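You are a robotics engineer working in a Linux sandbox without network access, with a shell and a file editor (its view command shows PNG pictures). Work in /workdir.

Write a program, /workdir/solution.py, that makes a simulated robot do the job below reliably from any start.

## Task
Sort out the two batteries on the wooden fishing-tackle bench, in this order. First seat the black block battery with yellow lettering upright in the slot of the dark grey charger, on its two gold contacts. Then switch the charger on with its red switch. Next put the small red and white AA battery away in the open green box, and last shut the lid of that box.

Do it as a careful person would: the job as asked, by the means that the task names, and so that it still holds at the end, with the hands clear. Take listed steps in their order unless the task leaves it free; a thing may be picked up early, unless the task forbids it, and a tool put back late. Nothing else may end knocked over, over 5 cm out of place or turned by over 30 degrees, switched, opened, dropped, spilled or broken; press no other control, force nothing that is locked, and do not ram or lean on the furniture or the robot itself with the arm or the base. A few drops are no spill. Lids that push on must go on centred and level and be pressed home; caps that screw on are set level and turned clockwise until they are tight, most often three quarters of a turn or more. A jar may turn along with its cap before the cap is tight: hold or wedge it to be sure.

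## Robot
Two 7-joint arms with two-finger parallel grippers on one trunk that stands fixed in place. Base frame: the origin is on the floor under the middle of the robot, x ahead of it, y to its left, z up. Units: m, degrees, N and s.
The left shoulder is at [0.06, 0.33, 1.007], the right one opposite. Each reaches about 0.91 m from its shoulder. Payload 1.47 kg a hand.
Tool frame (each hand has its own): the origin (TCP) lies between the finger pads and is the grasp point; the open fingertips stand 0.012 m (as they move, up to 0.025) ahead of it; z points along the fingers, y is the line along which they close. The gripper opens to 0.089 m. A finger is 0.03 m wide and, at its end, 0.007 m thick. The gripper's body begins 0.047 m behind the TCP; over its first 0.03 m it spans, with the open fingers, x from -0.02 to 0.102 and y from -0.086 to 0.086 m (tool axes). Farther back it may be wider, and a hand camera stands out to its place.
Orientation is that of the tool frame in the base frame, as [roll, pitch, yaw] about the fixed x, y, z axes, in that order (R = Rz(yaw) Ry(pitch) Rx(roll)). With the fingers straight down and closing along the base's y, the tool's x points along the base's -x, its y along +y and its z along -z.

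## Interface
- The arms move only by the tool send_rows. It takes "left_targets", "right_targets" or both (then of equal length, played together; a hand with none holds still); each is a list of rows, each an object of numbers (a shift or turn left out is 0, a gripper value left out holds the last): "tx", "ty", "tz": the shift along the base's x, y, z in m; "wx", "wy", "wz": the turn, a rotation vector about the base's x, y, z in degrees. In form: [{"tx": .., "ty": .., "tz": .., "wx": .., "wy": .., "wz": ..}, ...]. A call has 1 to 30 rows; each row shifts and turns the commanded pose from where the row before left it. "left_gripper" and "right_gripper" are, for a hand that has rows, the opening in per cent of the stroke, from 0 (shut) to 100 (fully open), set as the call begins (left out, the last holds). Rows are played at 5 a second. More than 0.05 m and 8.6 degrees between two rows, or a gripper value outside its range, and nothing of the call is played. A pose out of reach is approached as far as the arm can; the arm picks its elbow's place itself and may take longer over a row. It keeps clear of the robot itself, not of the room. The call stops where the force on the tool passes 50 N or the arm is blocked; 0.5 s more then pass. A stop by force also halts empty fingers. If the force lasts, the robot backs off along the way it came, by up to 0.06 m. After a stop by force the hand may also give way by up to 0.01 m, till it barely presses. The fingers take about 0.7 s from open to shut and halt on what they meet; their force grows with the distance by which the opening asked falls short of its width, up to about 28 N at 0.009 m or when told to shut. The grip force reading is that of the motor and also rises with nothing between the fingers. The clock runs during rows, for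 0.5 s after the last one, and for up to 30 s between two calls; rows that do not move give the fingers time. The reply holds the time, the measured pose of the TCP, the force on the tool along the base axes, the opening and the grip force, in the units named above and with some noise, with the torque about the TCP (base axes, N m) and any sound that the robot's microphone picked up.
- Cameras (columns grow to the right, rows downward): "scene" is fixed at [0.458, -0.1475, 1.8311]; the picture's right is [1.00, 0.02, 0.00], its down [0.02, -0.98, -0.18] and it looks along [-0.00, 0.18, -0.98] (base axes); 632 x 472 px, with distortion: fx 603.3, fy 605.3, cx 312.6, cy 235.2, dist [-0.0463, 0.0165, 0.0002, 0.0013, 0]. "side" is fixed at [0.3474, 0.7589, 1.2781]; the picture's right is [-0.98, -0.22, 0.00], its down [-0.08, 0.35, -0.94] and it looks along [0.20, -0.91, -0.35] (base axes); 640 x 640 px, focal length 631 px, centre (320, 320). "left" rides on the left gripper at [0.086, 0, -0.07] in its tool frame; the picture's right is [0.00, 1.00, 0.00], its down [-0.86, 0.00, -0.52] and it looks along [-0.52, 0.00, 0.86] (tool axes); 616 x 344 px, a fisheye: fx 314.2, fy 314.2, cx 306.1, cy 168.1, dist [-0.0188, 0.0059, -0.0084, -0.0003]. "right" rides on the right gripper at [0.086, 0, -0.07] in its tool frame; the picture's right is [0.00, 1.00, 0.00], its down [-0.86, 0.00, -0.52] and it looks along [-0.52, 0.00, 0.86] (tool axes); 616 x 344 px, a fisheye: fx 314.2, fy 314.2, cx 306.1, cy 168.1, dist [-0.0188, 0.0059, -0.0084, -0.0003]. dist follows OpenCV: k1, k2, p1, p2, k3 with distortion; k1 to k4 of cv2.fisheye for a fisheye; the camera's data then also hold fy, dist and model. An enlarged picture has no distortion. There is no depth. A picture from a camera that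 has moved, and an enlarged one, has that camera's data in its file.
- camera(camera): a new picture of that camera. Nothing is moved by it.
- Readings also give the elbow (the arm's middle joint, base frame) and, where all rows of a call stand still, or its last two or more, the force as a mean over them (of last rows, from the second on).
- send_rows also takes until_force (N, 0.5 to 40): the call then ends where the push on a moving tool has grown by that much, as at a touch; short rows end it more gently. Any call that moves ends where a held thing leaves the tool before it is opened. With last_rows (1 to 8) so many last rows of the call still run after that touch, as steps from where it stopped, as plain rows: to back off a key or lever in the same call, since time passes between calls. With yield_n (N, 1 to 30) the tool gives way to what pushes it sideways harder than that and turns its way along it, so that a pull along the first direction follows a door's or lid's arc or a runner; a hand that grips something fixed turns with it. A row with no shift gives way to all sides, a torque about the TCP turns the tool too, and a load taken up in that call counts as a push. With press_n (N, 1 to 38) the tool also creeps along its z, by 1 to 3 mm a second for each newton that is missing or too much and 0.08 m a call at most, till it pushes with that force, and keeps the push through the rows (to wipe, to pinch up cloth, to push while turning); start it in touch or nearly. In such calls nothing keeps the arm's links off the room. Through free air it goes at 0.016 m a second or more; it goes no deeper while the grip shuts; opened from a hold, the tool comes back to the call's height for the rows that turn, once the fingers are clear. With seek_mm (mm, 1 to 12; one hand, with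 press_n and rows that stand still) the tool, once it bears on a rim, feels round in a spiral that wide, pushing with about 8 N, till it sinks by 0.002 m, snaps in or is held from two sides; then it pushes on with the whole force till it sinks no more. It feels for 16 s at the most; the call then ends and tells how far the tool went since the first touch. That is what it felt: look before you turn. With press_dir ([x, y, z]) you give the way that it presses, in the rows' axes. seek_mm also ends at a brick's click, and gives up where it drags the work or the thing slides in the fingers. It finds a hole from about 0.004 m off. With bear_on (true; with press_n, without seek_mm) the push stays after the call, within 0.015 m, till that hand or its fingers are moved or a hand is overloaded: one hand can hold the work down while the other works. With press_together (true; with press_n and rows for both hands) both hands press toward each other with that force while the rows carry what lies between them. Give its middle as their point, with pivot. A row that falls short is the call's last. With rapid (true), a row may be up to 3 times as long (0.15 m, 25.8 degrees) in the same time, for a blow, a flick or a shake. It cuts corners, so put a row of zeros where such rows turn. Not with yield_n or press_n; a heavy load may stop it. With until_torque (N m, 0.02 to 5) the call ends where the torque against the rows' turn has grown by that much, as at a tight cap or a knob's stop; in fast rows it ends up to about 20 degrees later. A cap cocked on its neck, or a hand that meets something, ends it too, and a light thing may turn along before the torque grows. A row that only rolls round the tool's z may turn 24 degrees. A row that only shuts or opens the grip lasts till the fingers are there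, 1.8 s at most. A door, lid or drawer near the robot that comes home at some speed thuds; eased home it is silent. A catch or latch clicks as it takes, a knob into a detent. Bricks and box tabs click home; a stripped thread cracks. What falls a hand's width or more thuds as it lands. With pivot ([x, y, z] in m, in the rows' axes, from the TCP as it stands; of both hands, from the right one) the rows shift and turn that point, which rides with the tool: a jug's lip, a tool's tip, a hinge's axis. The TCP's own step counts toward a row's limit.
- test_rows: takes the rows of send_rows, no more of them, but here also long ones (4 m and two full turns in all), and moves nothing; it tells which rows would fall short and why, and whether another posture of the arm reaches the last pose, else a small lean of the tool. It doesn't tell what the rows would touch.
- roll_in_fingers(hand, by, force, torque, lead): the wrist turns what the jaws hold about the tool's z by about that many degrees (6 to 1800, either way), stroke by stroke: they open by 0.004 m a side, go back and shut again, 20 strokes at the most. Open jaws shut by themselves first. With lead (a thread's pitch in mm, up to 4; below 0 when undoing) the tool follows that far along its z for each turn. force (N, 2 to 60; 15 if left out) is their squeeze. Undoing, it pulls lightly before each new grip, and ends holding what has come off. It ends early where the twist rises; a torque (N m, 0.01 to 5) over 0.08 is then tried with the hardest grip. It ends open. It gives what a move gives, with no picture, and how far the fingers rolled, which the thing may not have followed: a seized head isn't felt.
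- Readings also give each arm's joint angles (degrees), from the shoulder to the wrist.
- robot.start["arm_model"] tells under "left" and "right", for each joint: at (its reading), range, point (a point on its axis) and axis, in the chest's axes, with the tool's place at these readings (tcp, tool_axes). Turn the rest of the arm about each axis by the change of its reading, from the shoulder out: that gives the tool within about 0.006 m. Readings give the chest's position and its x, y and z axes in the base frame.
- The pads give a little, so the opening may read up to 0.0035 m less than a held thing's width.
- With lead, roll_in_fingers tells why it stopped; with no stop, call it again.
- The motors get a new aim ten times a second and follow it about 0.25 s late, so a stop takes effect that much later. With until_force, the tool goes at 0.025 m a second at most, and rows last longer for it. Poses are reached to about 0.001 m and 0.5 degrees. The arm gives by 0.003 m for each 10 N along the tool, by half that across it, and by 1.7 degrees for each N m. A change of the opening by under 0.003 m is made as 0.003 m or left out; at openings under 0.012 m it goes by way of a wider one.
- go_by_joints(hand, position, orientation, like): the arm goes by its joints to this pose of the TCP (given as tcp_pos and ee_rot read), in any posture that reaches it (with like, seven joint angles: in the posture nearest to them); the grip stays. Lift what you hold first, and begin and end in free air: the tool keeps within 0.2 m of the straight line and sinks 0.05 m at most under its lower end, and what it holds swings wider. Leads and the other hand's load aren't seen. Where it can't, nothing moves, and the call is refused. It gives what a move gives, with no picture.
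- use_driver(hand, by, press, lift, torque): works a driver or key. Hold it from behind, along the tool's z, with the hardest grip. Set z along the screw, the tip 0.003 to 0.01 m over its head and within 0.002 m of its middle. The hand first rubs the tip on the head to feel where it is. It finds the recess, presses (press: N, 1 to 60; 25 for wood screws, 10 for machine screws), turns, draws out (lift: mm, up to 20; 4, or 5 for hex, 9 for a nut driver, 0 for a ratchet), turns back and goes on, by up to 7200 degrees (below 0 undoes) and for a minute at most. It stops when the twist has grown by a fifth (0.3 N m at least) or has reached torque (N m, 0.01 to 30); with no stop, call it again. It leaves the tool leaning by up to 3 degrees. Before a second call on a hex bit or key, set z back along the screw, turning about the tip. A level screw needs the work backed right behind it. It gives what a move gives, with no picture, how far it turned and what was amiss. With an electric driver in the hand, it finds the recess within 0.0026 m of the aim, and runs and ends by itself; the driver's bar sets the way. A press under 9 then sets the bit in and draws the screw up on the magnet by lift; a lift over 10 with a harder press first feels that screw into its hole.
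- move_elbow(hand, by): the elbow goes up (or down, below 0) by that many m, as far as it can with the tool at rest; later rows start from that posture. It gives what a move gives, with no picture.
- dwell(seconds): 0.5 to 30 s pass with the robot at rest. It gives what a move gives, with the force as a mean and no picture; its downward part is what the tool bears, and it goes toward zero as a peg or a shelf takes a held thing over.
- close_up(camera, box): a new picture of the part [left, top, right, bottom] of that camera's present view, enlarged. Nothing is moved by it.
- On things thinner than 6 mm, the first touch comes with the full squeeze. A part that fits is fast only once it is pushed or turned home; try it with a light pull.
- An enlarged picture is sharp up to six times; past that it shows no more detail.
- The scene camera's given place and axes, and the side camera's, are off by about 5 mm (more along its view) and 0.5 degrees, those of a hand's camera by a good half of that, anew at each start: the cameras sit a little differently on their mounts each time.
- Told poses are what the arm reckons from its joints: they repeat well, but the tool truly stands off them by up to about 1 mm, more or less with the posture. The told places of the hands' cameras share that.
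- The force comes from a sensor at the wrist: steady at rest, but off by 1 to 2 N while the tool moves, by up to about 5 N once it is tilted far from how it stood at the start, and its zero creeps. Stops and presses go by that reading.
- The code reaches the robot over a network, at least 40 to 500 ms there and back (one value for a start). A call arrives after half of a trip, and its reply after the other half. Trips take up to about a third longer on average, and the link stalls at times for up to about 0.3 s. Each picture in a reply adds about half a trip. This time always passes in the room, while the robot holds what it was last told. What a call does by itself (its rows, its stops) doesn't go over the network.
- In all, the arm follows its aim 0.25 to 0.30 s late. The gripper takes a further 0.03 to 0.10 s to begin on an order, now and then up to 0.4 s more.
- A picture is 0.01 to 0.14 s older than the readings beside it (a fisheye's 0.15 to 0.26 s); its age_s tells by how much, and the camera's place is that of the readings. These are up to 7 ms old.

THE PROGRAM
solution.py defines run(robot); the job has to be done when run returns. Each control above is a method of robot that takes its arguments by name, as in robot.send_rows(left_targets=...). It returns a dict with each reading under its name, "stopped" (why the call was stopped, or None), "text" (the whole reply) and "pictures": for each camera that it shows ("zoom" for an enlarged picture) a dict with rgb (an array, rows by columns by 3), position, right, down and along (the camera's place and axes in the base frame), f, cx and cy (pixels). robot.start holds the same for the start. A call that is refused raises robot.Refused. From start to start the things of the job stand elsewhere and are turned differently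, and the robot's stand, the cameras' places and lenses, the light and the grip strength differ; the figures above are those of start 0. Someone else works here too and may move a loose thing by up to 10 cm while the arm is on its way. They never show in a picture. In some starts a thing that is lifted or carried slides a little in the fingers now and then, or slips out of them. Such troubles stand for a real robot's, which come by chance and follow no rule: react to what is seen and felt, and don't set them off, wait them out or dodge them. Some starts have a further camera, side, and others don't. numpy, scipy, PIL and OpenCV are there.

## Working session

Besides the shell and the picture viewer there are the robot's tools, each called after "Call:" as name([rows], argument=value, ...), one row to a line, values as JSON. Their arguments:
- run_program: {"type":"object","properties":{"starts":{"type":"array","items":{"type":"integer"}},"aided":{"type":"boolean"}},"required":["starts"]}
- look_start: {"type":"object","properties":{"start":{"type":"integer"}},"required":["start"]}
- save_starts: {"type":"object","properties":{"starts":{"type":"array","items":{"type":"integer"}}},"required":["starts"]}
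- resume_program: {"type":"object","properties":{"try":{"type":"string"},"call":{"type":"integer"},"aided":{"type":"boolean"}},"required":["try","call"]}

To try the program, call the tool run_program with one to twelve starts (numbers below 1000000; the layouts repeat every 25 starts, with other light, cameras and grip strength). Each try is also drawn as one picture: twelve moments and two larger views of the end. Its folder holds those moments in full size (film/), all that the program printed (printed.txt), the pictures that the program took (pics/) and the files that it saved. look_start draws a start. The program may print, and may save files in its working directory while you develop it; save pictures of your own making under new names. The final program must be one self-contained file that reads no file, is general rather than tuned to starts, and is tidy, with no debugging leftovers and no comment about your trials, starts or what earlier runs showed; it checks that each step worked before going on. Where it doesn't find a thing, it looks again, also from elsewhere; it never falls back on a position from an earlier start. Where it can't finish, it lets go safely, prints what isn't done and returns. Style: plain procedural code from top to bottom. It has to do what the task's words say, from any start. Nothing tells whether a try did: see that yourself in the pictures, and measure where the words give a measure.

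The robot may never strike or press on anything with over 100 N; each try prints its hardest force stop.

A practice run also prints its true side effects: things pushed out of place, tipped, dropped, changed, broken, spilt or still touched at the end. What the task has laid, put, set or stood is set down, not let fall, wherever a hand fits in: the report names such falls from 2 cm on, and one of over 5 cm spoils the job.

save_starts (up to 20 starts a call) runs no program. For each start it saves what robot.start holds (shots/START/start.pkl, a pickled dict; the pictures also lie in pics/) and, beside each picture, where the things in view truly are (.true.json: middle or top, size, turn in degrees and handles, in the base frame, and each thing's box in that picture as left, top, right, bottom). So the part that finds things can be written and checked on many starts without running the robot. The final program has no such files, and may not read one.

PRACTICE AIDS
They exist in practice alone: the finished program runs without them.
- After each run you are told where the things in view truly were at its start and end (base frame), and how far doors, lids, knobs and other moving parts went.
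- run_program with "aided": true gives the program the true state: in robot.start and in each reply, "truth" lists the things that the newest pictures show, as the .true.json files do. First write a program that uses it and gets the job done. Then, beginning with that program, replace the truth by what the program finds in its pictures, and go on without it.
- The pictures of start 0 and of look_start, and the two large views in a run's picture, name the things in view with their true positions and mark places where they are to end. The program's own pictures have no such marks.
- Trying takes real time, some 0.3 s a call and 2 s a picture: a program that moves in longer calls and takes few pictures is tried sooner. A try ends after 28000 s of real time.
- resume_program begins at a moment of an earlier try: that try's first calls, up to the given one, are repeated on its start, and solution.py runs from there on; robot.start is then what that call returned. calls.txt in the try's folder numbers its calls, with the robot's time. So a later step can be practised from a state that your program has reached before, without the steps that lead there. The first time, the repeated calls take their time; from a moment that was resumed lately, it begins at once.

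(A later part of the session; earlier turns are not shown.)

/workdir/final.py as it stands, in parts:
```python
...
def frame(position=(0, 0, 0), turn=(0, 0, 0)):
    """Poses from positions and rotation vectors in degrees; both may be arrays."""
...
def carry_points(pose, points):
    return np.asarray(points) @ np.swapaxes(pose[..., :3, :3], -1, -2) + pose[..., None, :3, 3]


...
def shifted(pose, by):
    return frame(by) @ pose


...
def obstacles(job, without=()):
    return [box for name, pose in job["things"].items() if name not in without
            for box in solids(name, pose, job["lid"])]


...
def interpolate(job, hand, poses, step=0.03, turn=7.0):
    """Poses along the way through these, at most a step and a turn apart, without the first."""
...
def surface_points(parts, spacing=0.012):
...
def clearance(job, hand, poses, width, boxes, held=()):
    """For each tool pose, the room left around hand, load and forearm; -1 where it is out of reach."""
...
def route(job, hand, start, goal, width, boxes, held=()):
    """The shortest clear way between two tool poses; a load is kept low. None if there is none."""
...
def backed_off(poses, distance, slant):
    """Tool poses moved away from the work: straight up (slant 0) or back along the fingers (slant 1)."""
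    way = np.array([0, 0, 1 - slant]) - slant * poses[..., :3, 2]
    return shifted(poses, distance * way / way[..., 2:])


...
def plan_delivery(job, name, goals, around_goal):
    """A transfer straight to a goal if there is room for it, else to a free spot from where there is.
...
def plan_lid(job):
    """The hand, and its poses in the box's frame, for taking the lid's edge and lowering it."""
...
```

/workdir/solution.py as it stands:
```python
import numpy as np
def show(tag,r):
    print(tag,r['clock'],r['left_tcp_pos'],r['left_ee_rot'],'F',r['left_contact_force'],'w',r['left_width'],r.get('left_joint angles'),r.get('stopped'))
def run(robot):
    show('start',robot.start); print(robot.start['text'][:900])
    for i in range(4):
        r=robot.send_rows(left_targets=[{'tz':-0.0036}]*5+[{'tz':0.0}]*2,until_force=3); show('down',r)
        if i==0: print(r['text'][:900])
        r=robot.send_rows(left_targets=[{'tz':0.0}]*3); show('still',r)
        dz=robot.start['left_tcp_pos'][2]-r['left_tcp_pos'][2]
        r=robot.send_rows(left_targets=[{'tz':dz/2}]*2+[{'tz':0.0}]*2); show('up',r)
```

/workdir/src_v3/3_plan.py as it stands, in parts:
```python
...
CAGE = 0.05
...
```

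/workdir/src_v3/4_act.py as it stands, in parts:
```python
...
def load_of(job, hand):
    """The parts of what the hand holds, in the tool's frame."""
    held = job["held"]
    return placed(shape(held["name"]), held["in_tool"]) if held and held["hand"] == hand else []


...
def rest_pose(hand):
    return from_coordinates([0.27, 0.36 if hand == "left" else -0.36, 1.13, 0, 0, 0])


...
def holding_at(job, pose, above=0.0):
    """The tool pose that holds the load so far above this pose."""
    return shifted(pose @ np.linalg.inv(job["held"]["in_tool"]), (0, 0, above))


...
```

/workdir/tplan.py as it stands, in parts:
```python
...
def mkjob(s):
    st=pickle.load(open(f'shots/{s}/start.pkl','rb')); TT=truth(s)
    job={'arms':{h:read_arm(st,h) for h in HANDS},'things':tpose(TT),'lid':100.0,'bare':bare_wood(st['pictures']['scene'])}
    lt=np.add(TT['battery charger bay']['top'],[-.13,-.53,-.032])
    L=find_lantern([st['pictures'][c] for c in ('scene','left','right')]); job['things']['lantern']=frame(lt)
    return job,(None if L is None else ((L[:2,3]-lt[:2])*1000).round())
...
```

```bash
cd /workdir && cp final_v3.py solution.py && cat src/2_see.py; grep -h "HELD off\|lower" runs/*/log.txt | grep -v "lower -\?0.00[0-2]" | cut -c1-90 | sort | uniq -c | sort -rn | head -70
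```

```text
# ---------------------------------------------------------------- seeing

def project(picture, points):
    """Pixel columns and rows of points in the base frame."""
    local = (points - picture["position"]) @ np.array([picture["right"], picture["down"], picture["along"]]).T
    depth = np.maximum(local[..., 2], 1e-4)
    x, y = local[..., 0] / depth, local[..., 1] / depth
    radius = np.hypot(x, y) + 1e-9
    k = picture.get("dist")
    if picture.get("model") == "fisheye":
        angle = np.arctan(radius)
        scale = angle * np.polyval([k[3], k[2], k[1], k[0], 1], angle ** 2) / radius
    elif k is not None:
        scale = np.polyval([k[4], k[1], k[0], 1], np.minimum(radius, 1.5) ** 2)
    else:
        scale = 1.0
    return picture["cx"] + picture["f"] * x * scale, picture["cy"] + picture.get("fy", picture["f"]) * y * scale


def in_frame(picture, points):
    u, v = project(picture, points)
    rows, columns = picture["rgb"].shape[:2]
    return (u > 1) & (u < columns - 2) & (v > 1) & (v < rows - 2)


def sample(image, picture, points):
    u, v = project(picture, np.atleast_2d(points))
    u, v = np.atleast_2d(u).astype(np.float32), np.atleast_2d(v).astype(np.float32)
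    return cv2.remap(image, u, v, cv2.INTER_LINEAR, borderMode=cv2.BORDER_REPLICATE).reshape(points.shape[:-1])


def ramp(value, zero, one):
    return np.clip((value - zero) / (one - zero), 0, 1)


def colour_maps(rgb):
    """For each colour, how much each pixel looks like it, from ratios that shading leaves alone."""
    r, g, b = np.moveaxis(np.log(cv2.GaussianBlur(rgb.astype(np.float32), (0, 0), 0.8) + 6), -1, 0)
    warm, yellow = r - g, g - b
    red = ramp(warm - yellow, 0.15, 0.5)
    cool = ramp(yellow + 0.3 * warm, 0.7, 0.25)
    green = ramp(warm, 0.45, 0.15) * ramp(yellow - warm, 0.03, 0.17) * ramp(yellow, 0.75, 0.55)
    grey = cool * (1 - green) * (1 - red)
    white = cool * (1 - green) * ramp(g, np.log(55), np.log(95))
    gold = np.maximum(ramp(yellow - warm, 0.2, 0.45) * ramp(yellow, 0.3, 0.55), ramp(g, np.log(180), np.log(230)))
    return {"grey": grey, "casing": cool, "green": green, "red": red, "cell": np.maximum(red, white),
            "display": ramp(warm, 0.35, 0.15) * ramp(yellow - warm, -0.04, 0.1),
            "gold": gold, "contact": np.maximum(gold, 1 - cool),
            "scarlet": ramp(warm - yellow, 0.6, 0.9), "blue": ramp(yellow, -0.15, -0.3) * ramp(warm, 0.0, -0.15),
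            "wood": ramp(warm, 0.25, 0.38) * ramp(yellow, 0.3, 0.45), "light": g}


def colour_map(picture, colour, blur=0.0):
    if "maps" not in picture:
        picture["maps"] = colour_maps(picture["rgb"])
    key = (colour, round(2 * blur))
    if key not in picture["maps"]:
        plain = picture["maps"][colour].astype(np.float32)
        picture["maps"][key] = cv2.GaussianBlur(plain, (0, 0), key[1] / 2) if key[1] else plain
    return picture["maps"][key]


def points_in(pose, middle, size):
    """An even grid of points that fills a box in this frame."""
    ticks = np.linspace(-0.5, 0.5, 41)
    return carry_points(pose, middle + np.stack(np.meshgrid(ticks, ticks, ticks[::20]), -1).reshape(-1, 3) * size)


def share_of(picture, colour, points):
    return sample(colour_map(picture, colour), picture, points).mean()


def ray_depth(eye, points, box, grow=0.0):
    """Where the ray through each point enters the box, as a share of the point's distance (inf: never)."""
    inverse = np.linalg.inv(box["pose"])
    start = point_of(inverse, eye)
    way = carry_points(inverse, points) - start + 1e-12
    a, b = (-box["half"] - grow - start) / way, (box["half"] + grow - start) / way
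    enter, leave = np.minimum(a, b).max(-1), np.maximum(a, b).min(-1)
    return np.where((enter < leave) & (enter > 0), enter, np.inf)


def silhouette(eye, box):
    """Points on the outline of a rounded box as seen from the eye, their outward normals and lengths.

    A face seen nearly edge-on mirrors the bench, so each point comes with a second one at which the box's own
    colour is sure to begin.
    """
    inner = np.maximum(box["half"] - box["rounding"], 1e-4)
    local_eye = point_of(np.linalg.inv(box["pose"]), eye)
    axis, first, second, along = (g.ravel() for g in np.meshgrid(range(3), (-1, 1), (-1, 1), np.linspace(-0.9, 0.9, 8)))
    unit = np.eye(3)
    edge, one, two = unit[axis], first[:, None] * unit[(axis + 1) % 3], second[:, None] * unit[(axis + 2) % 3]
    points = (along[:, None] * edge + one + two) * inner
    view = (local_eye - points) / np.linalg.norm(local_eye - points, axis=1, keepdims=True)
    facing = np.array([np.sum(view * one, 1), np.sum(view * two, 1)])
    keep = (facing[0] > 0) != (facing[1] > 0)
    normals = np.cross(edge, view)
    foreshortening = np.linalg.norm(normals, axis=1) + 1e-9
    normals *= (np.sign(np.sum(normals * (one + two), 1)) / foreshortening)[:, None]
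    sure, front = points.copy(), np.abs(local_eye).argmax()
    sure[facing.max(0) < 0.3, front] = np.sign(local_eye[front]) * inner[front]
    points, sure = (carry_points(box["pose"], p + box["rounding"] * normals)[keep] for p in (points, sure))
    return points, sure, (normals @ box["pose"][:3, :3].T)[keep], (box["half"][axis] * foreshortening)[keep]


LOOKS_LIKE = {"grey": ("grey", "casing", "slot"), "casing": ("grey", "slot"), "green": ("green",),
              "cell": ("red", "display")}
SHARE = {"grey": 1, "cell": 1, "green": 3, "casing": 2, "red": 1, "display": 1, "gold": 0.7, "contact": 0.7}


def outline(picture, parts, pose, others, band):
    """Pairs of points just inside and outside each part's outline, weighted where they can be told apart."""
    eye, own, pairs = picture["position"], placed(parts, pose), []
    for box in own:
        if box["colour"] not in SHARE:
            continue
        points, sure, normals, lengths = silhouette(eye, box)
        inside, outside = sure - min(band, np.median(box["half"])) * normals, points + band * normals
        seen = in_frame(picture, inside) & in_frame(picture, outside)
        for other in others + picture.get("hand", []):
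            alike = other["colour"] in LOOKS_LIKE.get(box["colour"], ())
            for side in (inside, outside):
                seen &= ray_depth(eye, side, other, 0.002) > (1e6 if alike else 1)
        for other in own:
            if other is not box and other["colour"] in LOOKS_LIKE.get(box["colour"], ()):
                seen &= np.isinf(ray_depth(eye, outside, other))
            elif other is not box and other["colour"] == "green":
                seen &= ray_depth(eye, inside, other) > 1
        weights = SHARE[box["colour"]] * lengths / lengths.sum()
        pairs.append((box["colour"], inside[seen], outside[seen], weights[seen], weights.sum()))
    return pairs


def contrast(picture, pairs, moves, blur):
    """For each rigid move of the outline, how well it parts its colours from the rest (0 to 1)."""
    total = np.zeros(len(moves))
    for colour, inside, outside, weights, _ in pairs:
        if len(weights):
            image = colour_map(picture, colour, blur)
            within, beyond = (sample(image, picture, carry_points(moves, side)) for side in (inside, outside))
            total += (within - beyond) @ weights
    return total / max(sum(p[3].sum() for p in pairs), min(0.45 * sum(p[4] for p in pairs), 2))


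def pixel_size(picture, pose):
    return np.linalg.norm(pose[:3, 3] - picture["position"]) / picture["f"]


def match(picture, parts, pose, others, tolerance=0.003):
    band = max(tolerance, 2 * pixel_size(picture, pose))
    return contrast(picture, outline(picture, parts, pose, others, band), np.eye(4)[None], 0)[0]


def refine(picture, parts, pose, others, reach=0.004, free=(1, 1, 0, 0, 0, 1)):
    """Shift and turn the pose, in ever finer steps, onto the outline in the picture. Gives pose and match."""
    random = np.random.default_rng(0)
    pixel = pixel_size(picture, pose)
    lever = np.linalg.norm(parts[0]["half"])
    while reach > max(0.0002, 0.2 * pixel):
        band = max(reach, 1.2 * pixel, 0.0008)
        pairs = outline(picture, parts, pose, others, band)
        centre = frame((pose @ parts[0]["pose"])[:3, 3])
        mean, spread = np.zeros(6), reach * np.array(free) * np.repeat([1, np.degrees(0.7 / lever)], 3)
        for scale in (1, 0.6, 0.4):
            trials = mean + scale * spread * random.standard_normal((250, 6))
            moves = centre @ frame(trials[:, :3], trials[:, 3:]) @ np.linalg.inv(centre)
            mean = trials[np.argsort(-contrast(picture, pairs, moves, 0.6 * band / pixel))[:15]].mean(0)
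        pose = centre @ frame(mean[:3], mean[3:]) @ np.linalg.inv(centre) @ pose
        reach *= 0.55
    return pose, match(picture, parts, pose, others)


def bench_grid(height, step=0.004):
    x, y = np.meshgrid(np.arange(*AREA[0], step), np.arange(*AREA[1], step), indexing="ij")
    return np.stack([x, y, np.full_like(x, BENCH + height)], -1)


def patches(picture, colour, height, radius, others, count):
    """The places on the bench where a patch of about this radius stands out most in this colour."""
    grid = bench_grid(height)
    image = sample(colour_map(picture, colour), picture, grid) * in_frame(picture, grid)
    for other in others + picture.get("hand", []):
        alike = other["colour"] in LOOKS_LIKE.get(colour, ())
        depth = ray_depth(picture["position"], grid.reshape(-1, 3), other, 0.003).reshape(image.shape)
        image *= depth > (1e6 if alike else 1)
    blur = 0.7 * radius / 0.004
    response = ndimage.gaussian_filter(image, blur) - ndimage.gaussian_filter(image, 2 * blur)
    peaks = (response == ndimage.maximum_filter(response, int(3 * blur) | 1)) & (response > 0.02)
    return grid[peaks][np.argsort(-response[peaks])[:count], :2]


# colour, height and radius of the patch that gives a thing away; how far off it may lie; the turns to try
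SEARCH = {"charger": ("casing", 0.03, 0.06, 0.04, range(0, 360, 10)),
          "box": ("green", 0.05, 0.06, 0.07, range(0, 360, 10)),
          "block": ("grey", 0.03, 0.03, 0.025, range(0, 180, 15)),
          "cell": ("red", 0.007, 0.012, 0.016, range(0, 180, 15))}


def search(picture, name, parts, others):
    """The best pose of a thing anywhere on the bench, and its match."""
    colour, height, radius, spread, yaws = SEARCH[name]
    steps = np.linspace(-spread, spread, 13)
    moves = frame([(x, y, 0) for x in steps for y in steps])
    band = max(steps[1] - steps[0], 0.004)
    guesses = []
    for spot in patches(picture, colour, height, radius, others, 4):
        for yaw in yaws:
            pose = frame((*spot, BENCH), (0, 0, yaw))
            pose[:2, 3] += spot - point_of(pose, parts[0]["pose"][:3, 3])[:2]
            pairs = outline(picture, parts, pose, others, band)
            scores = contrast(picture, pairs, moves, 0.5 * band / pixel_size(picture, pose))
            guesses.append((scores.max(), moves[scores.argmax()] @ pose))
    guesses.sort(key=lambda guess: -guess[0])
    fits = [refine(picture, parts, pose, others, 0.7 * band) for _, pose in guesses[:5]]
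    return max(fits, key=lambda fit: fit[1], default=(None, 0.0))


def find_lantern(pictures):
    """The place where the lantern's blue foot, side tubes and cap show in most pictures, or None."""
    ring = [(0.04 * np.cos(a), 0.04 * np.sin(a), 0.04) for a in np.arange(8) * np.pi / 4]
    tubes = [(0, y, z) for y in (-0.075, 0.075) for z in (0.1, 0.15, 0.2)]
    cap = [(0, 0, z) for z in (0.25, 0.27, 0.29, 0.31)]
    x, y = np.meshgrid(np.arange(*AREA[0], 0.01), np.arange(-0.65, 0.65, 0.01))
    places = np.stack([x.ravel(), y.ravel(), np.full(x.size, BENCH)], -1)
    points = places[:, None] + np.array(ring + tubes + cap)
    votes = [(sample(colour_map(p, "blue", 3), p, points) * in_frame(p, points)).mean(1) for p in pictures]
    total = np.sqrt(votes).sum(0)
    return frame(places[total.argmax()]) if total.max() > 0.5 else None


def lens_error(pictures, tool, width):
    """How far the pads seem off their place in the tool's frame, from pictures with other things behind them."""
    steady = dict(pictures[0], maps={"casing": np.min([colour_map(p, "casing") for p in pictures], 0)})
    parts = hand_shape(width)
    pads = [dict(pad, colour="casing", rounding=0.001) for pad in parts[:2]]
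    fit, score = refine(steady, pads, tool, placed(parts[2:], tool), 0.005, (1, 1, 1, 0, 0, 0))
    error = point_of(np.linalg.inv(tool), fit[:3, 3])
    return error if score > 0.5 and np.linalg.norm(error) < 0.025 else np.zeros(3)


def bare_wood(picture):
    """Places on the bench and how far plain wood reaches around each."""
    grid = bench_grid(0)
    light = sample(colour_map(picture, "light"), picture, grid)
    edges = ndimage.gaussian_gradient_magnitude(light, 1) > 0.12
    wood = (sample(colour_map(picture, "wood"), picture, grid) > 0.5) & in_frame(picture, grid) & ~edges
    wood[[0, -1]] = wood[:, [0, -1]] = False
    room = ndimage.distance_transform_edt(wood) * 0.004
    return grid[::5, ::5].reshape(-1, 3), room[::5, ::5].ravel()
      1 [99] HELD off [-5.  -3.  -1.1] tilt 1
      1 [99] HELD off [-1.1 -6.1  0.8] tilt 1
      1 [99] HELD off [-1.  -5.2  0.9] tilt 1
      1 [99] HELD off [-0.3 -3.3 -0.4] tilt 0
      1 [99] HELD off [  1.7   0.4 -51.5] tilt 0
      1 [99] HELD off [  0.4   0.1 -17.8] tilt 95
      1 [98] HELD off [0.7 4.7 0.3] tilt 0
      1 [98] HELD off [0.2 1.2 0.1] tilt 6
      1 [98] HELD off [ 5.1 -1.5  0.6] tilt 0
      1 [98] HELD off [ 4.6 -0.2 -0.6] tilt 1
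      1 [97] HELD off [-5.5 -3.2 -1.3] tilt 1
      1 [97] HELD off [-0.5 -5.6 -0. ] tilt 1
      1 [97] HELD off [ 3.6  0.4 -0.5] tilt 0
      1 [97] HELD off [ 0.6 -0.4 -0.1] tilt 4
      1 [96] lower 0.0169
      1 [96] HELD off [-0.6 -2.6  0.5] tilt 1
      1 [96] HELD off [ 2.2 -5.   1.1] tilt 0
      1 [96] HELD off [ 0.   0.8 -0.1] tilt 7
      1 [95] HELD off [-0.6 -2.6  0.5] tilt 1
      1 [95] HELD off [ 2.8  0.3 -0.3] tilt 4
      1 [95] HELD off [  0.7  -0.1 -17.9] tilt 95
      1 [94] HELD off [-0.   1.2  0.4] tilt 7
      1 [93] HELD off [2.9 0.  0.1] tilt 4
      1 [92] lower 0.017
      1 [92] HELD off [-6.9 -3.4 -0.5] tilt 2
      1 [91] lower 0.0159
      1 [91] HELD off [ 0.6  2.8 -0.3] tilt 4
      1 [91] HELD off [  0.2   0.6 -17.5] tilt 95
      1 [90] HELD off [ 8.6  0.  -1.1] tilt 0
      1 [88] lower 0.0288
      1 [88] lower 0.0042
      1 [88] HELD off [-3.5 -1.  -3. ] tilt 90
      1 [87] HELD off [-3.5  3.7  0.8] tilt 0
      1 [87] HELD off [ -0.4   0.3 -17.5] tilt 95
      1 [86] lower 0.0164
      1 [86] HELD off [-2.8 -1.5 -3.2] tilt 90
      1 [86] HELD off [ 1.4 -4.6  0.2] tilt 1
      1 [85] lower 0.004
      1 [85] HELD off [-3.   4.   0.5] tilt 0
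      1 [85] HELD off [ 8.3 -0.5 -0.7] tilt 0
      1 [84] HELD off [ 1. -4. -0.] tilt 2
      1 [84] HELD off [  0.2   0.1 -17. ] tilt 95
      1 [83] HELD off [-6.9 -3.6 -2.2] tilt 4
      1 [83] HELD off [ 8.4 -0.3 -0.8] tilt 0
      1 [83] HELD off [ 2.4  4.  -0.2] tilt 0
      1 [83] HELD off [ 0.2 -3.2 -1. ] tilt 90
      1 [82] HELD off [-0.7  0.5 -3.1] tilt 90
      1 [82] HELD off [ 33.5  11.6 -35.4] tilt 0
      1 [82] HELD off [ 2.6  0.3 -0. ] tilt 0
      1 [81] lower 0.0157
      1 [81] lower 0.0042
      1 [81] lower 0.003
      1 [81] HELD off [-6.7 -4.  -1.9] tilt 4
      1 [80] HELD off [-4.1  0.3 -0.7] tilt 0
      1 [79] HELD off [ 2.7 -0.2  0.6] tilt 0
      1 [78] lower 0.0034
      1 [78] HELD off [-0.5 -2.6 -0.5] tilt 0
      1 [78] HELD off [ 1.2 -0.5  1. ] tilt 6
      1 [78] HELD off [ 0.6 -2.9  1.6] tilt 2
      1 [77] HELD off [-4.3 -3.4  0.8] tilt 6
      1 [77] HELD off [-0.2 -0.7 -0.8] tilt 90
      1 [76] HELD off [1.2 0.2 0.5] tilt 6
      1 [76] HELD off [-4.9  2.2  0.7] tilt 1
      1 [76] HELD off [-2.1 -1.3 -0.5] tilt 4
      1 [76] HELD off [-0.8  2.8  0.3] tilt 0
      1 [76] HELD off [-0.2 -3.2  1.4] tilt 2
      1 [75] lower 0.0
      1 [75] HELD off [-3.9 -3.1 -0.1] tilt 6
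      1 [75] HELD off [ 3.4 -3.2 -0.8] tilt 2
      1 [74] HELD off [-6.   1.8  0.8] tilt 1
```

View /workdir/runs/017_start16008/film.png

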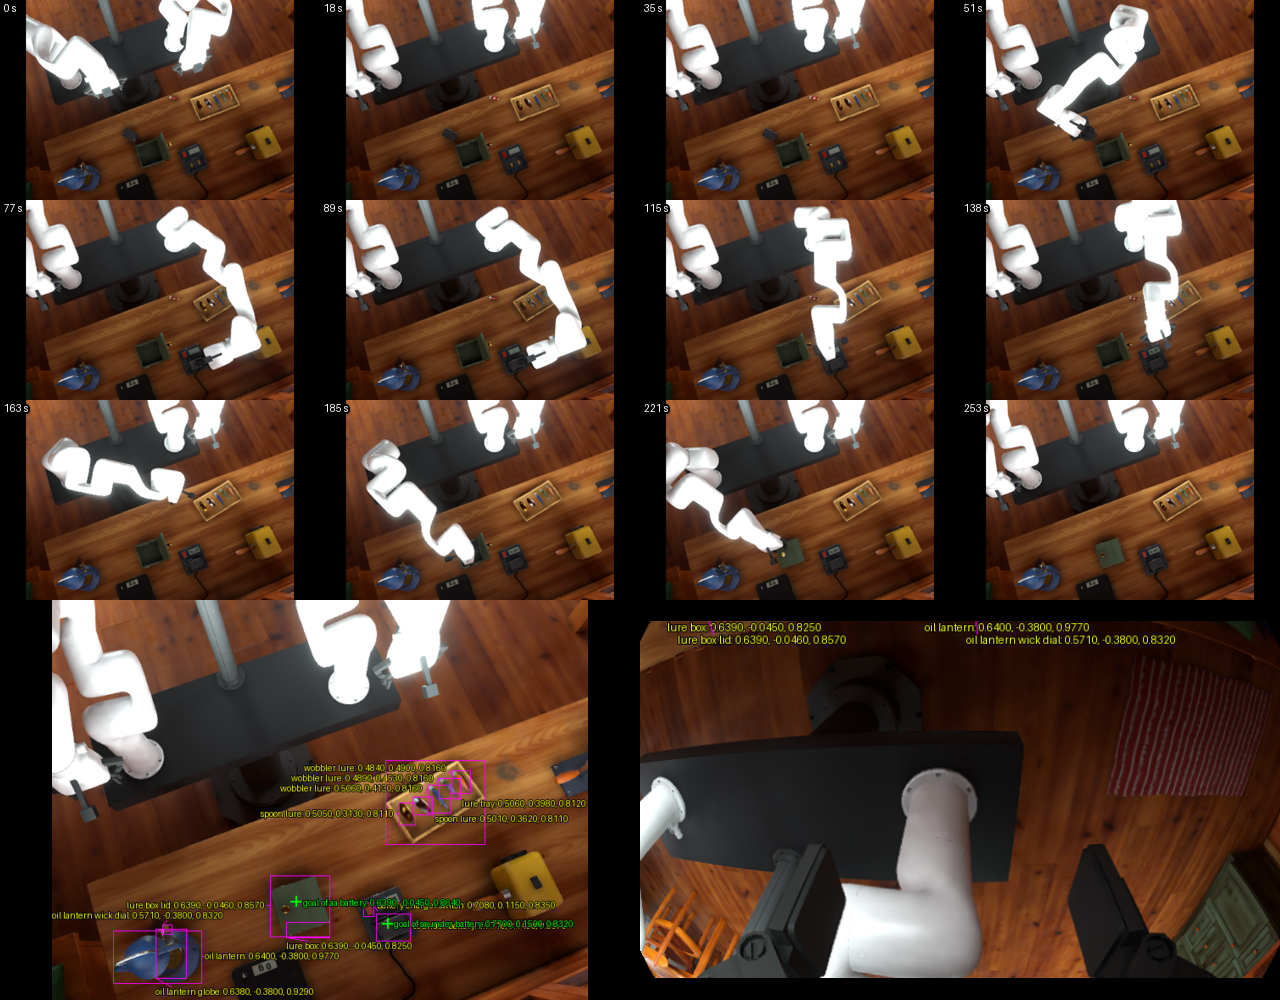

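```bash
cd /workdir && sed -n 15,42p runs/017_start16008/calls.txt; ls runs/017_start16008/pics/*.png | head -30; for f in runs/017_start16008/pics/0[2-4]*_zoom.json; do echo $f; cat $f; echo; done; echo; grep -H "HELD off" runs/*/log.txt | awk -F'[][]' '{split($4,a," "); if (a[3]<-3.5) print $0}' | grep -v "runs/01[2-5]" | cut -c1-110
```

```text
15 35.0 s send_rows
16 39.6 s send_rows
17 39.8 s close_up
18 42.9 s send_rows
19 43.1 s close_up
20 46.3 s send_rows
21 46.5 s close_up
22 48.7 s send_rows
23 51.0 s send_rows
24 51.2 s camera
25 58.9 s send_rows
26 61.6 s send_rows
27 61.7 s close_up
28 64.1 s send_rows
29 65.4 s send_rows
30 68.0 s send_rows
31 70.4 s send_rows
32 72.3 s send_rows
33 74.6 s send_rows
34 74.8 s close_up
35 77.1 s send_rows
36 78.7 s send_rows
37 83.0 s send_rows
38 84.9 s send_rows
39 87.0 s send_rows
40 89.1 s send_rows
41 89.2 s camera
42 94.0 s send_rows
runs/017_start16008/pics/000_left.png
runs/017_start16008/pics/000_right.png
runs/017_start16008/pics/000_scene.png
runs/017_start16008/pics/000_side.png
runs/017_start16008/pics/006_left.png
runs/017_start16008/pics/010_right.png
runs/017_start16008/pics/013_scene.png
runs/017_start16008/pics/014_zoom.png
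runs/017_start16008/pics/015_zoom.png
runs/017_start16008/pics/016_scene.png
runs/017_start16008/pics/017_zoom.png
runs/017_start16008/pics/018_zoom.png
runs/017_start16008/pics/022_zoom.png
runs/017_start16008/pics/025_zoom.png
runs/017_start16008/pics/027_zoom.png
runs/017_start16008/pics/031_scene.png
runs/017_start16008/pics/035_zoom.png
runs/017_start16008/pics/044_zoom.png
runs/017_start16008/pics/054_scene.png
runs/017_start16008/pics/059_scene.png
runs/017_start16008/pics/060_zoom.png
runs/017_start16008/pics/063_zoom.png
runs/017_start16008/pics/077_zoom.png
runs/017_start16008/pics/080_scene.png
runs/017_start16008/pics/082_scene.png
runs/017_start16008/pics/083_zoom.png
runs/017_start16008/pics/087_zoom.png
runs/017_start16008/pics/089_zoom.png
runs/017_start16008/pics/094_scene.png
runs/017_start16008/pics/098_right.png
runs/017_start16008/pics/022_zoom.json
{"position": [0.5011, -0.1178, 1.0355], "right": [0.6353, -0.7723, 0.0015], "down": [-0.7058, -0.5815, -0.4046], "along": [0.3133, 0.256, -0.9144], "f": 759.2, "cx": 306.5, "cy": 54.6, "age_s": 0.213}
runs/017_start16008/pics/025_zoom.json
{"position": [0.5048, -0.1192, 0.9972], "right": [0.6348, -0.7727, 0.001], "down": [-0.7063, -0.5807, -0.4048], "along": [0.3134, 0.2563, -0.9144], "f": 617.7, "cx": 305.3, "cy": 121.9, "age_s": 0.2}
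runs/017_start16008/pics/027_zoom.json
{"position": [0.5045, -0.1199, 0.9568], "right": [0.6346, -0.7728, 0.0012], "down": [-0.7064, -0.5806, -0.4049], "along": [0.3136, 0.2562, -0.9143], "f": 467.7, "cx": 304.5, "cy": 196.2, "age_s": 0.202}
runs/017_start16008/pics/035_zoom.json
{"position": [0.7687, 0.2333, 1.0084], "right": [-0.9999, -0.0129, 0.0025], "down": [-0.0128, 0.9143, -0.4048], "along": [0.0029, -0.4047, -0.9144], "f": 503.4, "cx": 213.5, "cy": 300.5, "age_s": 0.216}
runs/017_start16008/pics/044_zoom.json
{"position": [0.771, 0.1632, 1.0594], "right": [-1.0, -0.0025, 0.0027], "down": [-0.0035, 0.9148, -0.4039], "along": [-0.0015, -0.4039, -0.9148], "f": 729.1, "cx": 303.4, "cy": 68.2, "age_s": 0.201}

runs/007_start3/log.txt:[43] HELD off [ 1.8 -0.  -6.9] tilt 0
runs/007_start3/log.txt:[45] HELD off [ 1.1 -0.5 -6.2] tilt 1
runs/008_start12/log.txt:[22] HELD off [ 0.4 -0.6 -3.6] tilt 1
runs/008_start23/log.txt:[137] HELD off [ 7.7 -0.2 -3.7] tilt 1
runs/010_start15/log.txt:[26] HELD off [ -13.   -10.8 -104.4] tilt 0
runs/010_start15/log.txt:[46] HELD off [-50.  -28.5 -35.2] tilt 0
runs/010_start15/log.txt:[106] HELD off [-14.4 -12.2 -35.3] tilt 0
runs/010_start17/log.txt:[26] HELD off [ -4.   -0.3 -52.1] tilt 0
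runs/010_start22/log.txt:[26] HELD off [  8.  -22.9 -52.2] tilt 0
runs/010_start22/log.txt:[48] HELD off [ 1.8  0.3 -5. ] tilt 1
runs/010_start24/log.txt:[25] HELD off [  4.4   0.1 -34.4] tilt 0
runs/010_start24/log.txt:[45] HELD off [-0.7 -0.2 -4.4] tilt 2
runs/010_start24/log.txt:[47] HELD off [-1.7 -0.9 -4.1] tilt 2
```

```bash
cd /workdir && python3 - <<'E'
from PIL import Image
r='runs/017_start16008/pics/'
W=Image.new('RGB',(1280,1100))
W.paste(Image.open(r+'031_scene.png'),(0,0)); W.paste(Image.open(r+'054_scene.png'),(640,0))
W.paste(Image.open(r+'035_zoom.png'),(0,480)); W.paste(Image.open(r+'027_zoom.png'),(640,480))
W.save('/tmp/m16008.png')
E
cat > solution.py <<'E'
def run(robot):
    r=robot.start
    print(r['clock'],r['left_tcp_pos'],r['left_ee_rot'],'F',r['left_contact_force'],'w',r['left_width'],r.get('stopped'),r.get('heard'))
    r=robot.camera(camera='left'); robot.camera(camera='scene')
    print([t for t in r.get('truth',[]) if 'sounder' in t['name']])
E
```

```text
(no output)
```

View /tmp/m16008.png

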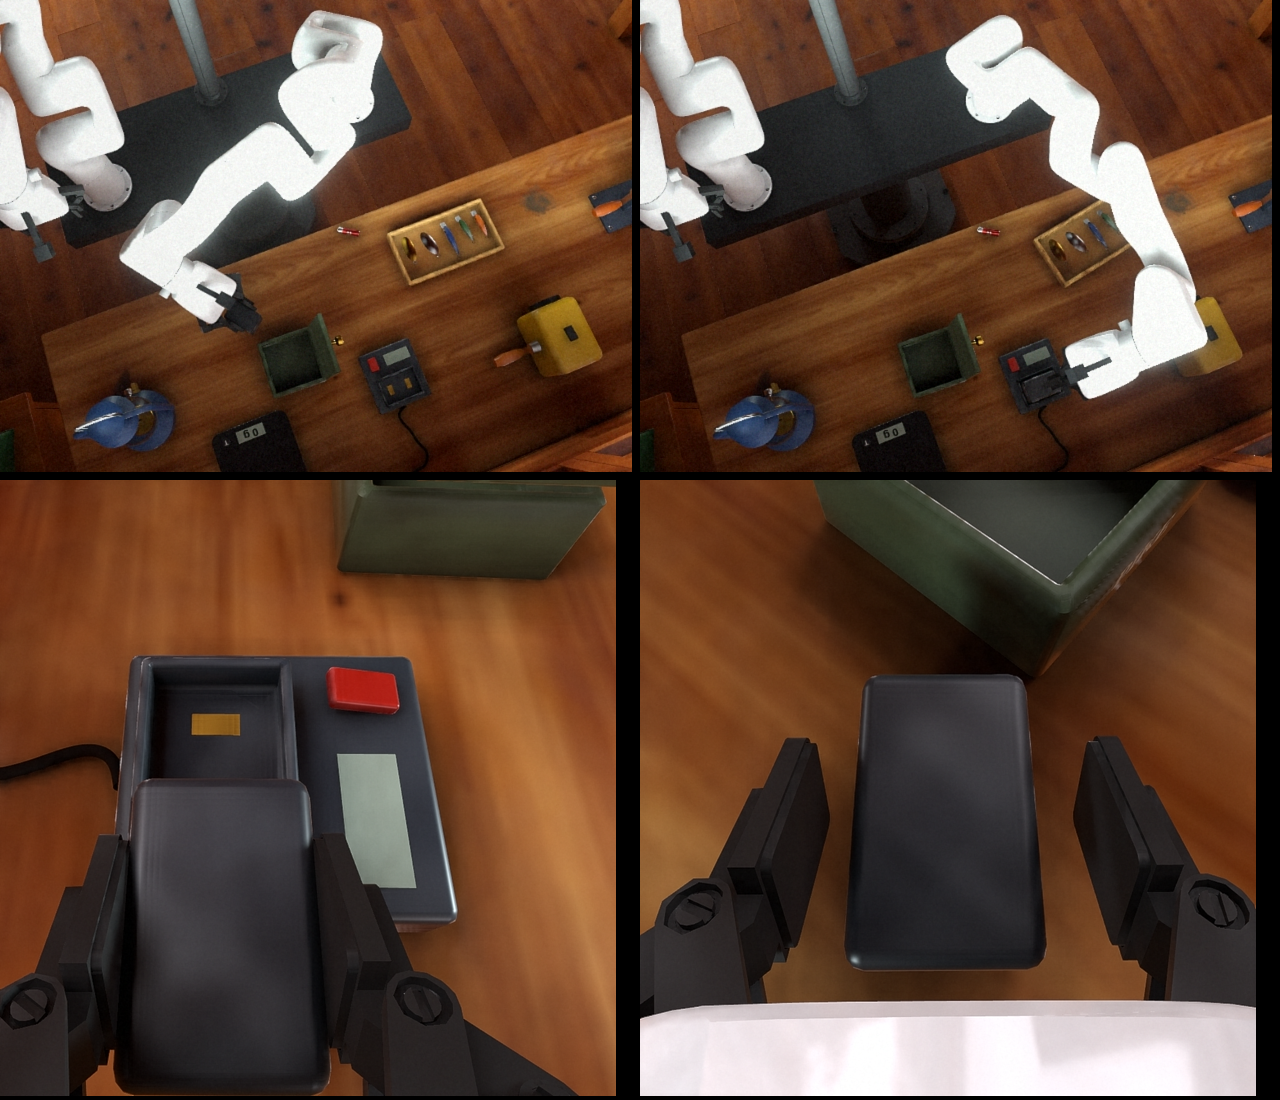

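Call:
resume_program(try="017_start16008", call=25, aided=true)

```text
start 16008: the program ran to its end; ended at 59 s after 2 calls; force stops 0; side effects: pack is still touched; picture: runs/020_start16008/film.png
truly, at the start (base frame, m): sounder battery middle [0.514, -0.109, 0.825], turned -141.0 degrees; battery charger bay top [0.77, 0.15, 0.832], turned -90.0 degrees; battery charger switch middle [0.708, 0.115, 0.835], turned to -10.0 degrees (shut -10.0, open 10.0); aa battery middle [0.405, 0.182, 0.807], turned 57.0 degrees; lure box middle [0.639, -0.046, 0.825], turned -3.0 degrees; lure box lid middle [0.642, 0.026, 0.92], turned to 100.0 degrees (shut 0.0, open 100.0); spoon lure middle [0.495, 0.297, 0.811], turned -90.0 degrees; spoon lure middle [0.499, 0.346, 0.811], turned -77.0 degrees; wobbler lure middle [0.513, 0.395, 0.816], turned -86.0 degrees; lure tray middle [0.51, 0.38, 0.812], turned -90.0 degrees; wobbler lure middle [0.503, 0.437, 0.816], turned -79.0 degrees; wobbler lure middle [0.504, 0.475, 0.816], turned -85.0 degrees; oil lantern middle [0.64, -0.38, 0.977], turned -90.0 degrees
truly, at the end (base frame, m): sounder battery middle [0.668, 0.299, 0.864], turned 128.0 degrees; battery charger bay top [0.77, 0.15, 0.832], turned -90.0 degrees; battery charger switch middle [0.708, 0.115, 0.835], turned to -10.0 degrees (shut -10.0, open 10.0); aa battery middle [0.405, 0.182, 0.807], turned 57.0 degrees; lure box middle [0.639, -0.046, 0.825], turned -3.0 degrees; lure box lid middle [0.642, 0.026, 0.92], turned to 100.0 degrees (shut 0.0, open 100.0); dynamo lamp crank middle [0.8, 0.409, 0.844], turned to 0.0 degrees (shut 0.0, open 360.0); battery charger middle [0.745, 0.15, 0.824], turned -90.0 degrees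; spoon lure middle [0.505, 0.313, 0.811], turned -80.0 degrees; spoon lure middle [0.501, 0.362, 0.811], turned -67.0 degrees; lure tray middle [0.506, 0.398, 0.812], turned -80.0 degrees; wobbler lure middle [0.506, 0.413, 0.816], turned -76.0 degrees; dynamo lamp middle [0.794, 0.5, 0.865], turned -90.0 degrees; dynamo lamp switch middle [0.8, 0.5, 0.935], turned to -10.0 degrees (shut -10.0, open 10.0); wobbler lure middle [0.489, 0.453, 0.816], turned -69.0 degrees; tackle bench sixth drawer middle [0.61, 0.125, 0.664], slid to 0.0 (shut 0.0, open 0.394)
truly, parts that move: battery charger switch turns from -10 (shut) to 10 (open) degrees: -10 at the start, -10 to -10 on the way, -10 at the end; lure box lid turns from 0 (shut) to 100 (open) degrees: 100 at the start, 100 to 100 on the way, 100 at the end; oil lantern globe slides from 0 (shut) to 40 (open) mm: -0 at the start, -0 to -0 on the way, -0 at the end; oil lantern wick dial turns from 0 (shut) to 90 (open) degrees: 0 at the start, 0 to 0 on the way, 0 at the end; kitchen scale tare button slides from 0 (shut) to 2 (open) mm: -0 at the start, -0 to -0 on the way, -0 at the end; tackle bench seventh drawer slides from 0 (shut) to 394 (open) mm: 0 at the start, 0 to 0 on the way, 0 at the end; tackle bench sixth drawer slides from 0 (shut) to 394 (open) mm: 0 at the start, 0 to 0 on the way, 0 at the end; tackle bench eighth drawer slides from 0 (shut) to 394 (open) mm: 0 at the start, 0 to 0 on the way, 0 at the end
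58.9 [0.672, 0.2977, 0.8868] [172.8, -28.2, -44.8] F [0.4, -0.7, -3.2] w 0.0452 None None
[{'name': 'sounder battery', 'centre': [0.668, 0.299, 0.865], 'size': [0.07, 0.045, 0.05], 'yaw': 128.0, 'tilt': 27, 'foot_top_z': [0.824, 0.905]}]
```

```bash
cd /workdir && cp final_v3.py solution.py && ls *.py; ls shots | wc -l; for f in t_plan.py t_route.py t_sim.py; do [ -f $f ] && { echo "## $f"; cat $f; }; done; echo "## t_drop"; cat t_drop.py; nproc
```

```text
col.py
final.py
final_v3.py
mont.py
ortho.py
ov.py
reg.py
rl.py
solution.py
summ.py
t1.py
t2.py
t3.py
t4.py
t5.py
t_drop.py
t_tip.py
t_zoom.py
tb.py
tc.py
tch.py
tdisp.py
tfalse.py
tl.py
tmoved.py
tplan.py
tres.py
tsee.py
tside.py
ttop.py
tz.py
tz2.py
xlib.py
35
## t_drop

# ---- emulated drops (practice only)
import random as _rnd
_DR={'block':_rnd.uniform(3,45),'cell':_rnd.uniform(3,45)}
_call3=call
def call(job,control,**k):
    hd=job['held']
    if control=='send_rows' and hd and hd['name'] in _DR and hd['hand']+'_targets' in k and hd['hand']+'_gripper' not in k:
        h=hd['hand']; rows=k[h+'_targets']; n=hd['name']
        if 'until_force' in k: _DR[n]=min(_DR[n],1)
        if _DR[n]<len(rows):
            m=max(1,int(_DR.pop(n)))
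            _call3(job,control,**{h+'_targets':rows[:m]+still(1)})
            _call3(job,control,**{h+'_targets':still(5),h+'_gripper':100.0 if n=='block' else 40.0})
            r=_call3(job,control,**{h+'_targets':[{'tz':0.015}]*2+still(5)})
            r=_call3(job,control,**{h+'_targets':still(5),h+'_gripper':0.0})
            t=[t for t in call(job,'camera',camera='scene').get('truth',[]) if t['name']==_KEY[n]]
            print('DROP',n,r[h+'_tcp_pos'],r[h+'_width'],t and (t[0]['centre'],t[0]['tilt']))
            return dict(r,stopped='emulated: the held thing left the tool')
        _DR[n]-=len(rows)
    return _call3(job,control,**k)
2
```

```bash
cd /workdir && cat tplan.py; cat xlib.py | head -40; ls shots | tr '\n' ' '
```

```text
from tsee import *
exec(open('src/3_plan.py').read())
def mkjob(s):
    st=pickle.load(open(f'shots/{s}/start.pkl','rb')); TT=truth(s)
    job={'arms':{h:read_arm(st,h) for h in HANDS},'things':tpose(TT),'lid':100.0,'bare':bare_wood(st['pictures']['scene'])}
    lt=np.add(TT['battery charger bay']['top'],[-.13,-.53,-.032])
    L=find_lantern([st['pictures'][c] for c in ('scene','left','right')]); job['things']['lantern']=frame(lt)
    return job,(None if L is None else ((L[:2,3]-lt[:2])*1000).round())
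def desc(job,p):
    if not p: return 'NONE'
    c=to_coordinates(job,p['hand'],p['goal']@p['pose'])
    return f"{p['hand'][0]} {'fin' if p['final'] else 'STG'} room{p['room']*1000:.0f} sl{p['slant']} w{p['across']*1000:.0f} goal{c[:2].round(2)}{c[3:].round()}"
if __name__=='__main__':
  for s in range(int(sys.argv[1]),int(sys.argv[2])):
    job,le=mkjob(s); t0=time.time(); line=f'{s} lant{le} B:'
    for k in range(3):
        p=plan_delivery(job,'block',slot_poses(job),obstacles(job,['block','charger'])); line+=' '+desc(job,p)
        if not p: break
        job['things']['block']=p['goal']
        if p['final']: break
    r=plan_rocker(job); line+=f" | R {r and r[0][0]} | C:"
    for k in range(3):
        p=plan_delivery(job,'cell',box_poses(job),obstacles(job,['cell'])); line+=' '+desc(job,p)
        if not p: break
        job['things']['cell']=p['goal']
        if p['final']: break
    r=plan_lid(job); line+=f" | L {r and r[0][0]} {r and to_coordinates(job,r[0],r[1][-1])[3:5].round()}"
    print(line,f'{time.time()-t0:.0f}s',flush=True)
import numpy as np, cv2, pickle
from scipy.spatial.transform import Rotation as Rot
S={}
def upd(r):
    if 'left_tcp_pos' in r: S['r']=r
    return r
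def pose(h):
    r=S['r']; return np.array(r[h+'_tcp_pos']),Rot.from_euler('xyz',r[h+'_ee_rot'],degrees=True).as_matrix()
def ori(yaw,tilt=0,roll=0):
    return (Rot.from_euler('z',yaw,degrees=True)*Rot.from_euler('y',-tilt,degrees=True)*Rot.from_euler('x',180+roll,degrees=True)).as_matrix()
def move(robot,h,p,R=None,step=0.03,grip=None,still=0,**kw):
    p0,R0=pose(h); d=np.array(p)-p0
    w=np.zeros(3) if R is None else Rot.from_matrix(R@R0.T).as_rotvec(degrees=True)
    n=int(max(1,np.ceil(np.linalg.norm(d)/step),np.ceil(np.linalg.norm(w)/7)))
    rows=[dict(zip(['tx','ty','tz','wx','wy','wz'],map(float,np.r_[d,w]/n)))]*n+[dict(tx=0.)]*still
    for i in range(0,len(rows),30):
        a={h+'_targets':rows[i:i+30]}
        if grip is not None: a[h+'_gripper']=grip
        r=upd(robot.send_rows(**a,**kw))
        if r['stopped']: break
    return r
def grip(robot,h,g):
    return upd(robot.send_rows(**{h+'_targets':[dict(tx=0.)]*4,h+'_gripper':g}))
def joints(robot,h,p,R,like=None):
    k={} if like is None else dict(like=like)
    return upd(robot.go_by_joints(hand=h,position=list(map(float,p)),orientation=list(Rot.from_matrix(R).as_euler('xyz',degrees=True)),**k))
def show(tag,h):
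    r=S['r']; std={'stopped','text','clock','chest position','chest axes','truth','pictures'}
    print(tag,r[h+'_tcp_pos'],r[h+'_ee_rot'],'F',r[h+'_contact_force'],'w',r[h+'_width'],r[h+'_grip_force'],r['stopped'],{k:v for k,v in r.items() if k not in std and not k.startswith(('left','right'))},[l for l in r['text'].split('\n') if not l.startswith(('left','right','chest','clock'))])
def zoom_at(robot,name,cam,P,rad):
    c=robot.start['pictures'][cam]
    if cam in('left','right'):
        p,R=pose(cam); q=R.T@(np.array(P)-p)-[0.086,0,-0.07]
        q=np.array([q[1],-0.856*q[0]-0.517*q[2],-0.517*q[0]+0.856*q[2]])
        rr=np.hypot(q[0],q[1]); th=np.arctan2(rr,q[2]); u=c['cx']+c['f']*th*q[0]/rr; v=c['cy']+c['f']*th*q[1]/rr; s=c['f']*rad/np.linalg.norm(q)
    else:
        q=np.array([c['right'],c['down'],c['along']])@(np.array(P)-c['position']); u=c['cx']+c['f']*q[0]/q[2]; v=c['cy']+c['f']*q[1]/q[2]; s=c['f']*rad/q[2]
    H,W=c['rgb'].shape[:2]
    r=robot.close_up(camera=cam,box=[int(max(0,u-s)),int(max(0,v-s)),int(min(W,u+s)),int(min(H,v+s))])
    z=r['pictures']['zoom']; pickle.dump((z,pose('left'),pose('right'),r.get('truth')),open(name+'.pkl','wb')); cv2.imwrite(name+'.png',z['rgb'][:,:,::-1]); return r
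0 1 10 11 12 13 14 15 16 17 18 19 2 20 21 22 23 24 25 26 27 28 29 3 30 31 32 33 34 4 5 6 7 8 9 
```

```bash
cd /workdir && cat > troute.py <<'E'
from tplan import *
exec(open('src/4_act.py').read())
_to,_from=to_coordinates,from_coordinates
def rot2(v,deg):
    a=np.radians(deg); return np.stack([np.cos(a)*v[...,0]-np.sin(a)*v[...,1],np.sin(a)*v[...,0]+np.cos(a)*v[...,1]],-1)
def to_new(job,hand,pose):
    c=_to(job,hand,pose); c[...,3:5]=rot2(c[...,3:5],-c[...,5]); return c
def from_new(c):
    c=np.array(c,float); c[...,3:5]=rot2(c[...,3:5],c[...,5]); return _from(c)
import tplan
def setc(new):
    for g in (globals(),tplan.__dict__):
        g['to_coordinates'],g['from_coordinates']=(to_new,from_new) if new else (_to,_from)
def leg(job,hand,a,b,w,held):
    out=[]
    for new in (0,1):
        setc(new); job['held']=held; load=load_of(job,hand); boxes=obstacles(job)
        way=route(job,hand,a,b,w,boxes,load)
        if way is None: out.append(None); continue
        P=interpolate(job,hand,[a,*way],0.02); room=clearance(job,hand,P,w,boxes,load).min()
        if held:
            z=carry_points(P,surface_points(load))[...,2].min(1)-BENCH; tilt=np.degrees(np.arccos(np.clip((P@held['in_tool'])[:,2,2],-1,1))).max()
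            out.append((round(room*1000),len(P),round(z.min()*1000),round(z.max()*1000),round(tilt)))
        else: out.append((round(room*1000),len(P)))
    setc(0); return out
def rep(tag,o):
    a,b=o
    if a is None or b is None or abs(a[0]-b[0])>4 or abs(a[1]-b[1])>8 or (len(a)>2 and (a[2]<31 or a[4]>8 or abs(a[3]-b[3])>8)): return f' [{tag} {a} {b}]'
    return ''
rng=np.random.default_rng(int(sys.argv[1]))
for s in range(int(sys.argv[1]),int(sys.argv[2])):
    job,_=mkjob(s%25); job['stowed']={}; job['held']=None; line=f'{s}'
    if s>=25:
        for n in('block','cell'): job['things'][n]=job['things'][n]@frame(turn=(0,0,rng.uniform(0,180)))
    for name,holder,goals,wo in(('block','charger',slot_poses,['block','charger']),('cell','box',box_poses,['cell'])):
        for k in range(3):
            p=plan_delivery(job,name,goals(job),obstacles(job,wo))
            if not p: line+=' NOPLAN'; break
            h=p['hand']; g=job['things'][name]@p['pose']
            line+=rep(name+' go',leg(job,h,rest_pose(h),backed_off(g,0.08,p['slant']),p['take'],None))
            held=dict(p,name=name,in_tool=np.linalg.inv(p['pose'])); del job['things'][name]; job['held']=held
            a=backed_off(shifted(g,(0,0,0.008)),0.027,p['slant'])
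            if not p['final']: line+=rep(name+' stage',leg(job,h,a,holding_at(job,p['goal'],0.035),p['across'],held))
            elif name=='block':
                above=holding_at(job,p['goal'],0.02); back=-above[:3,0]*(1,1,0)/np.linalg.norm(above[:2,0])
                V=shifted(above,[d*back+(0,x,u) for u in(0,0.04,0.1) for d in(0.135,0.11) for x in(0,0.04,-0.04,0.08)])
                v=V[np.minimum(clearance(job,h,V,p['across'],obstacles(job),load_of(job,h)),0.02).argmax()]
                line+=rep('carry',leg(job,h,a,v,p['across'],held))+rep('toslot',leg(job,h,v,holding_at(job,p['goal'],0.04),p['across'],held))
            else: line+=rep('cellcarry',leg(job,h,a,holding_at(job,p['goal'],0.068),p['across'],held))
            job['held']=None; job['things'][name]=p['goal']
            line+=rep(name+' home',leg(job,h,shifted(p['goal']@p['pose'],(0,0,0.07)),rest_pose(h),p['leave'],None))
            if p['final']: break
    h,arc=plan_lid(job); box=job['things']['box']
    line+=rep('lid',leg(job,h,rest_pose(h),shifted(box@arc[0],(0,0,0.045)),CAGE,None))
    print(line,flush=True)
E
(OMP_NUM_THREADS=1 timeout 560 python3 troute.py 0 25 > /tmp/ra.txt 2>&1 &  OMP_NUM_THREADS=1 timeout 560 python3 troute.py 25 50 > /tmp/rb.txt 2>&1; wait); cat /tmp/ra.txt /tmp/rb.txt | grep '\[\|NOPLAN\|Error\|line' | cut -c1-250; cat /tmp/ra.txt /tmp/rb.txt | wc -l
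```

```text
2 [block stage (8, 31, 24, 35, 28) (12, 29, 35, 105, 0)]
4 [carry (30, 22, 29, 52, 13) (30, 20, 35, 52, 0)]
10 [cellcarry (22, 64, 36, 76, 20) (23, 66, 48, 140, 0)]
14 [carry (24, 22, 28, 52, 17) (24, 21, 35, 52, 0)]
15 [carry (30, 20, 49, 105, 5) (26, 23, 48, 140, 0)]
16 [block stage (23, 26, 28, 35, 15) (17, 28, 35, 35, 0)]
21 [carry (30, 19, 32, 52, 8) (-1000, 18, 35, 52, 0)]
25 [carry (24, 23, 28, 52, 17) (30, 23, 35, 52, 0)]
27 [block stage (9, 30, 24, 35, 28) (14, 28, 35, 140, 0)]
37 [carry (29, 13, 34, 52, 2) (23, 13, 35, 52, 0)]
41 [block stage (15, 20, 31, 35, 4) None]
43 [carry (24, 18, 31, 52, 10) (30, 14, 36, 52, 0)]
46 [carry (29, 25, 28, 52, 17) (-1000, 24, 35, 52, 0)]
47 [carry (24, 21, 28, 52, 15) (23, 20, 35, 52, 0)]
48 [cellcarry (23, 49, 40, 133, 16) (23, 49, 41, 140, 0)]
50
```

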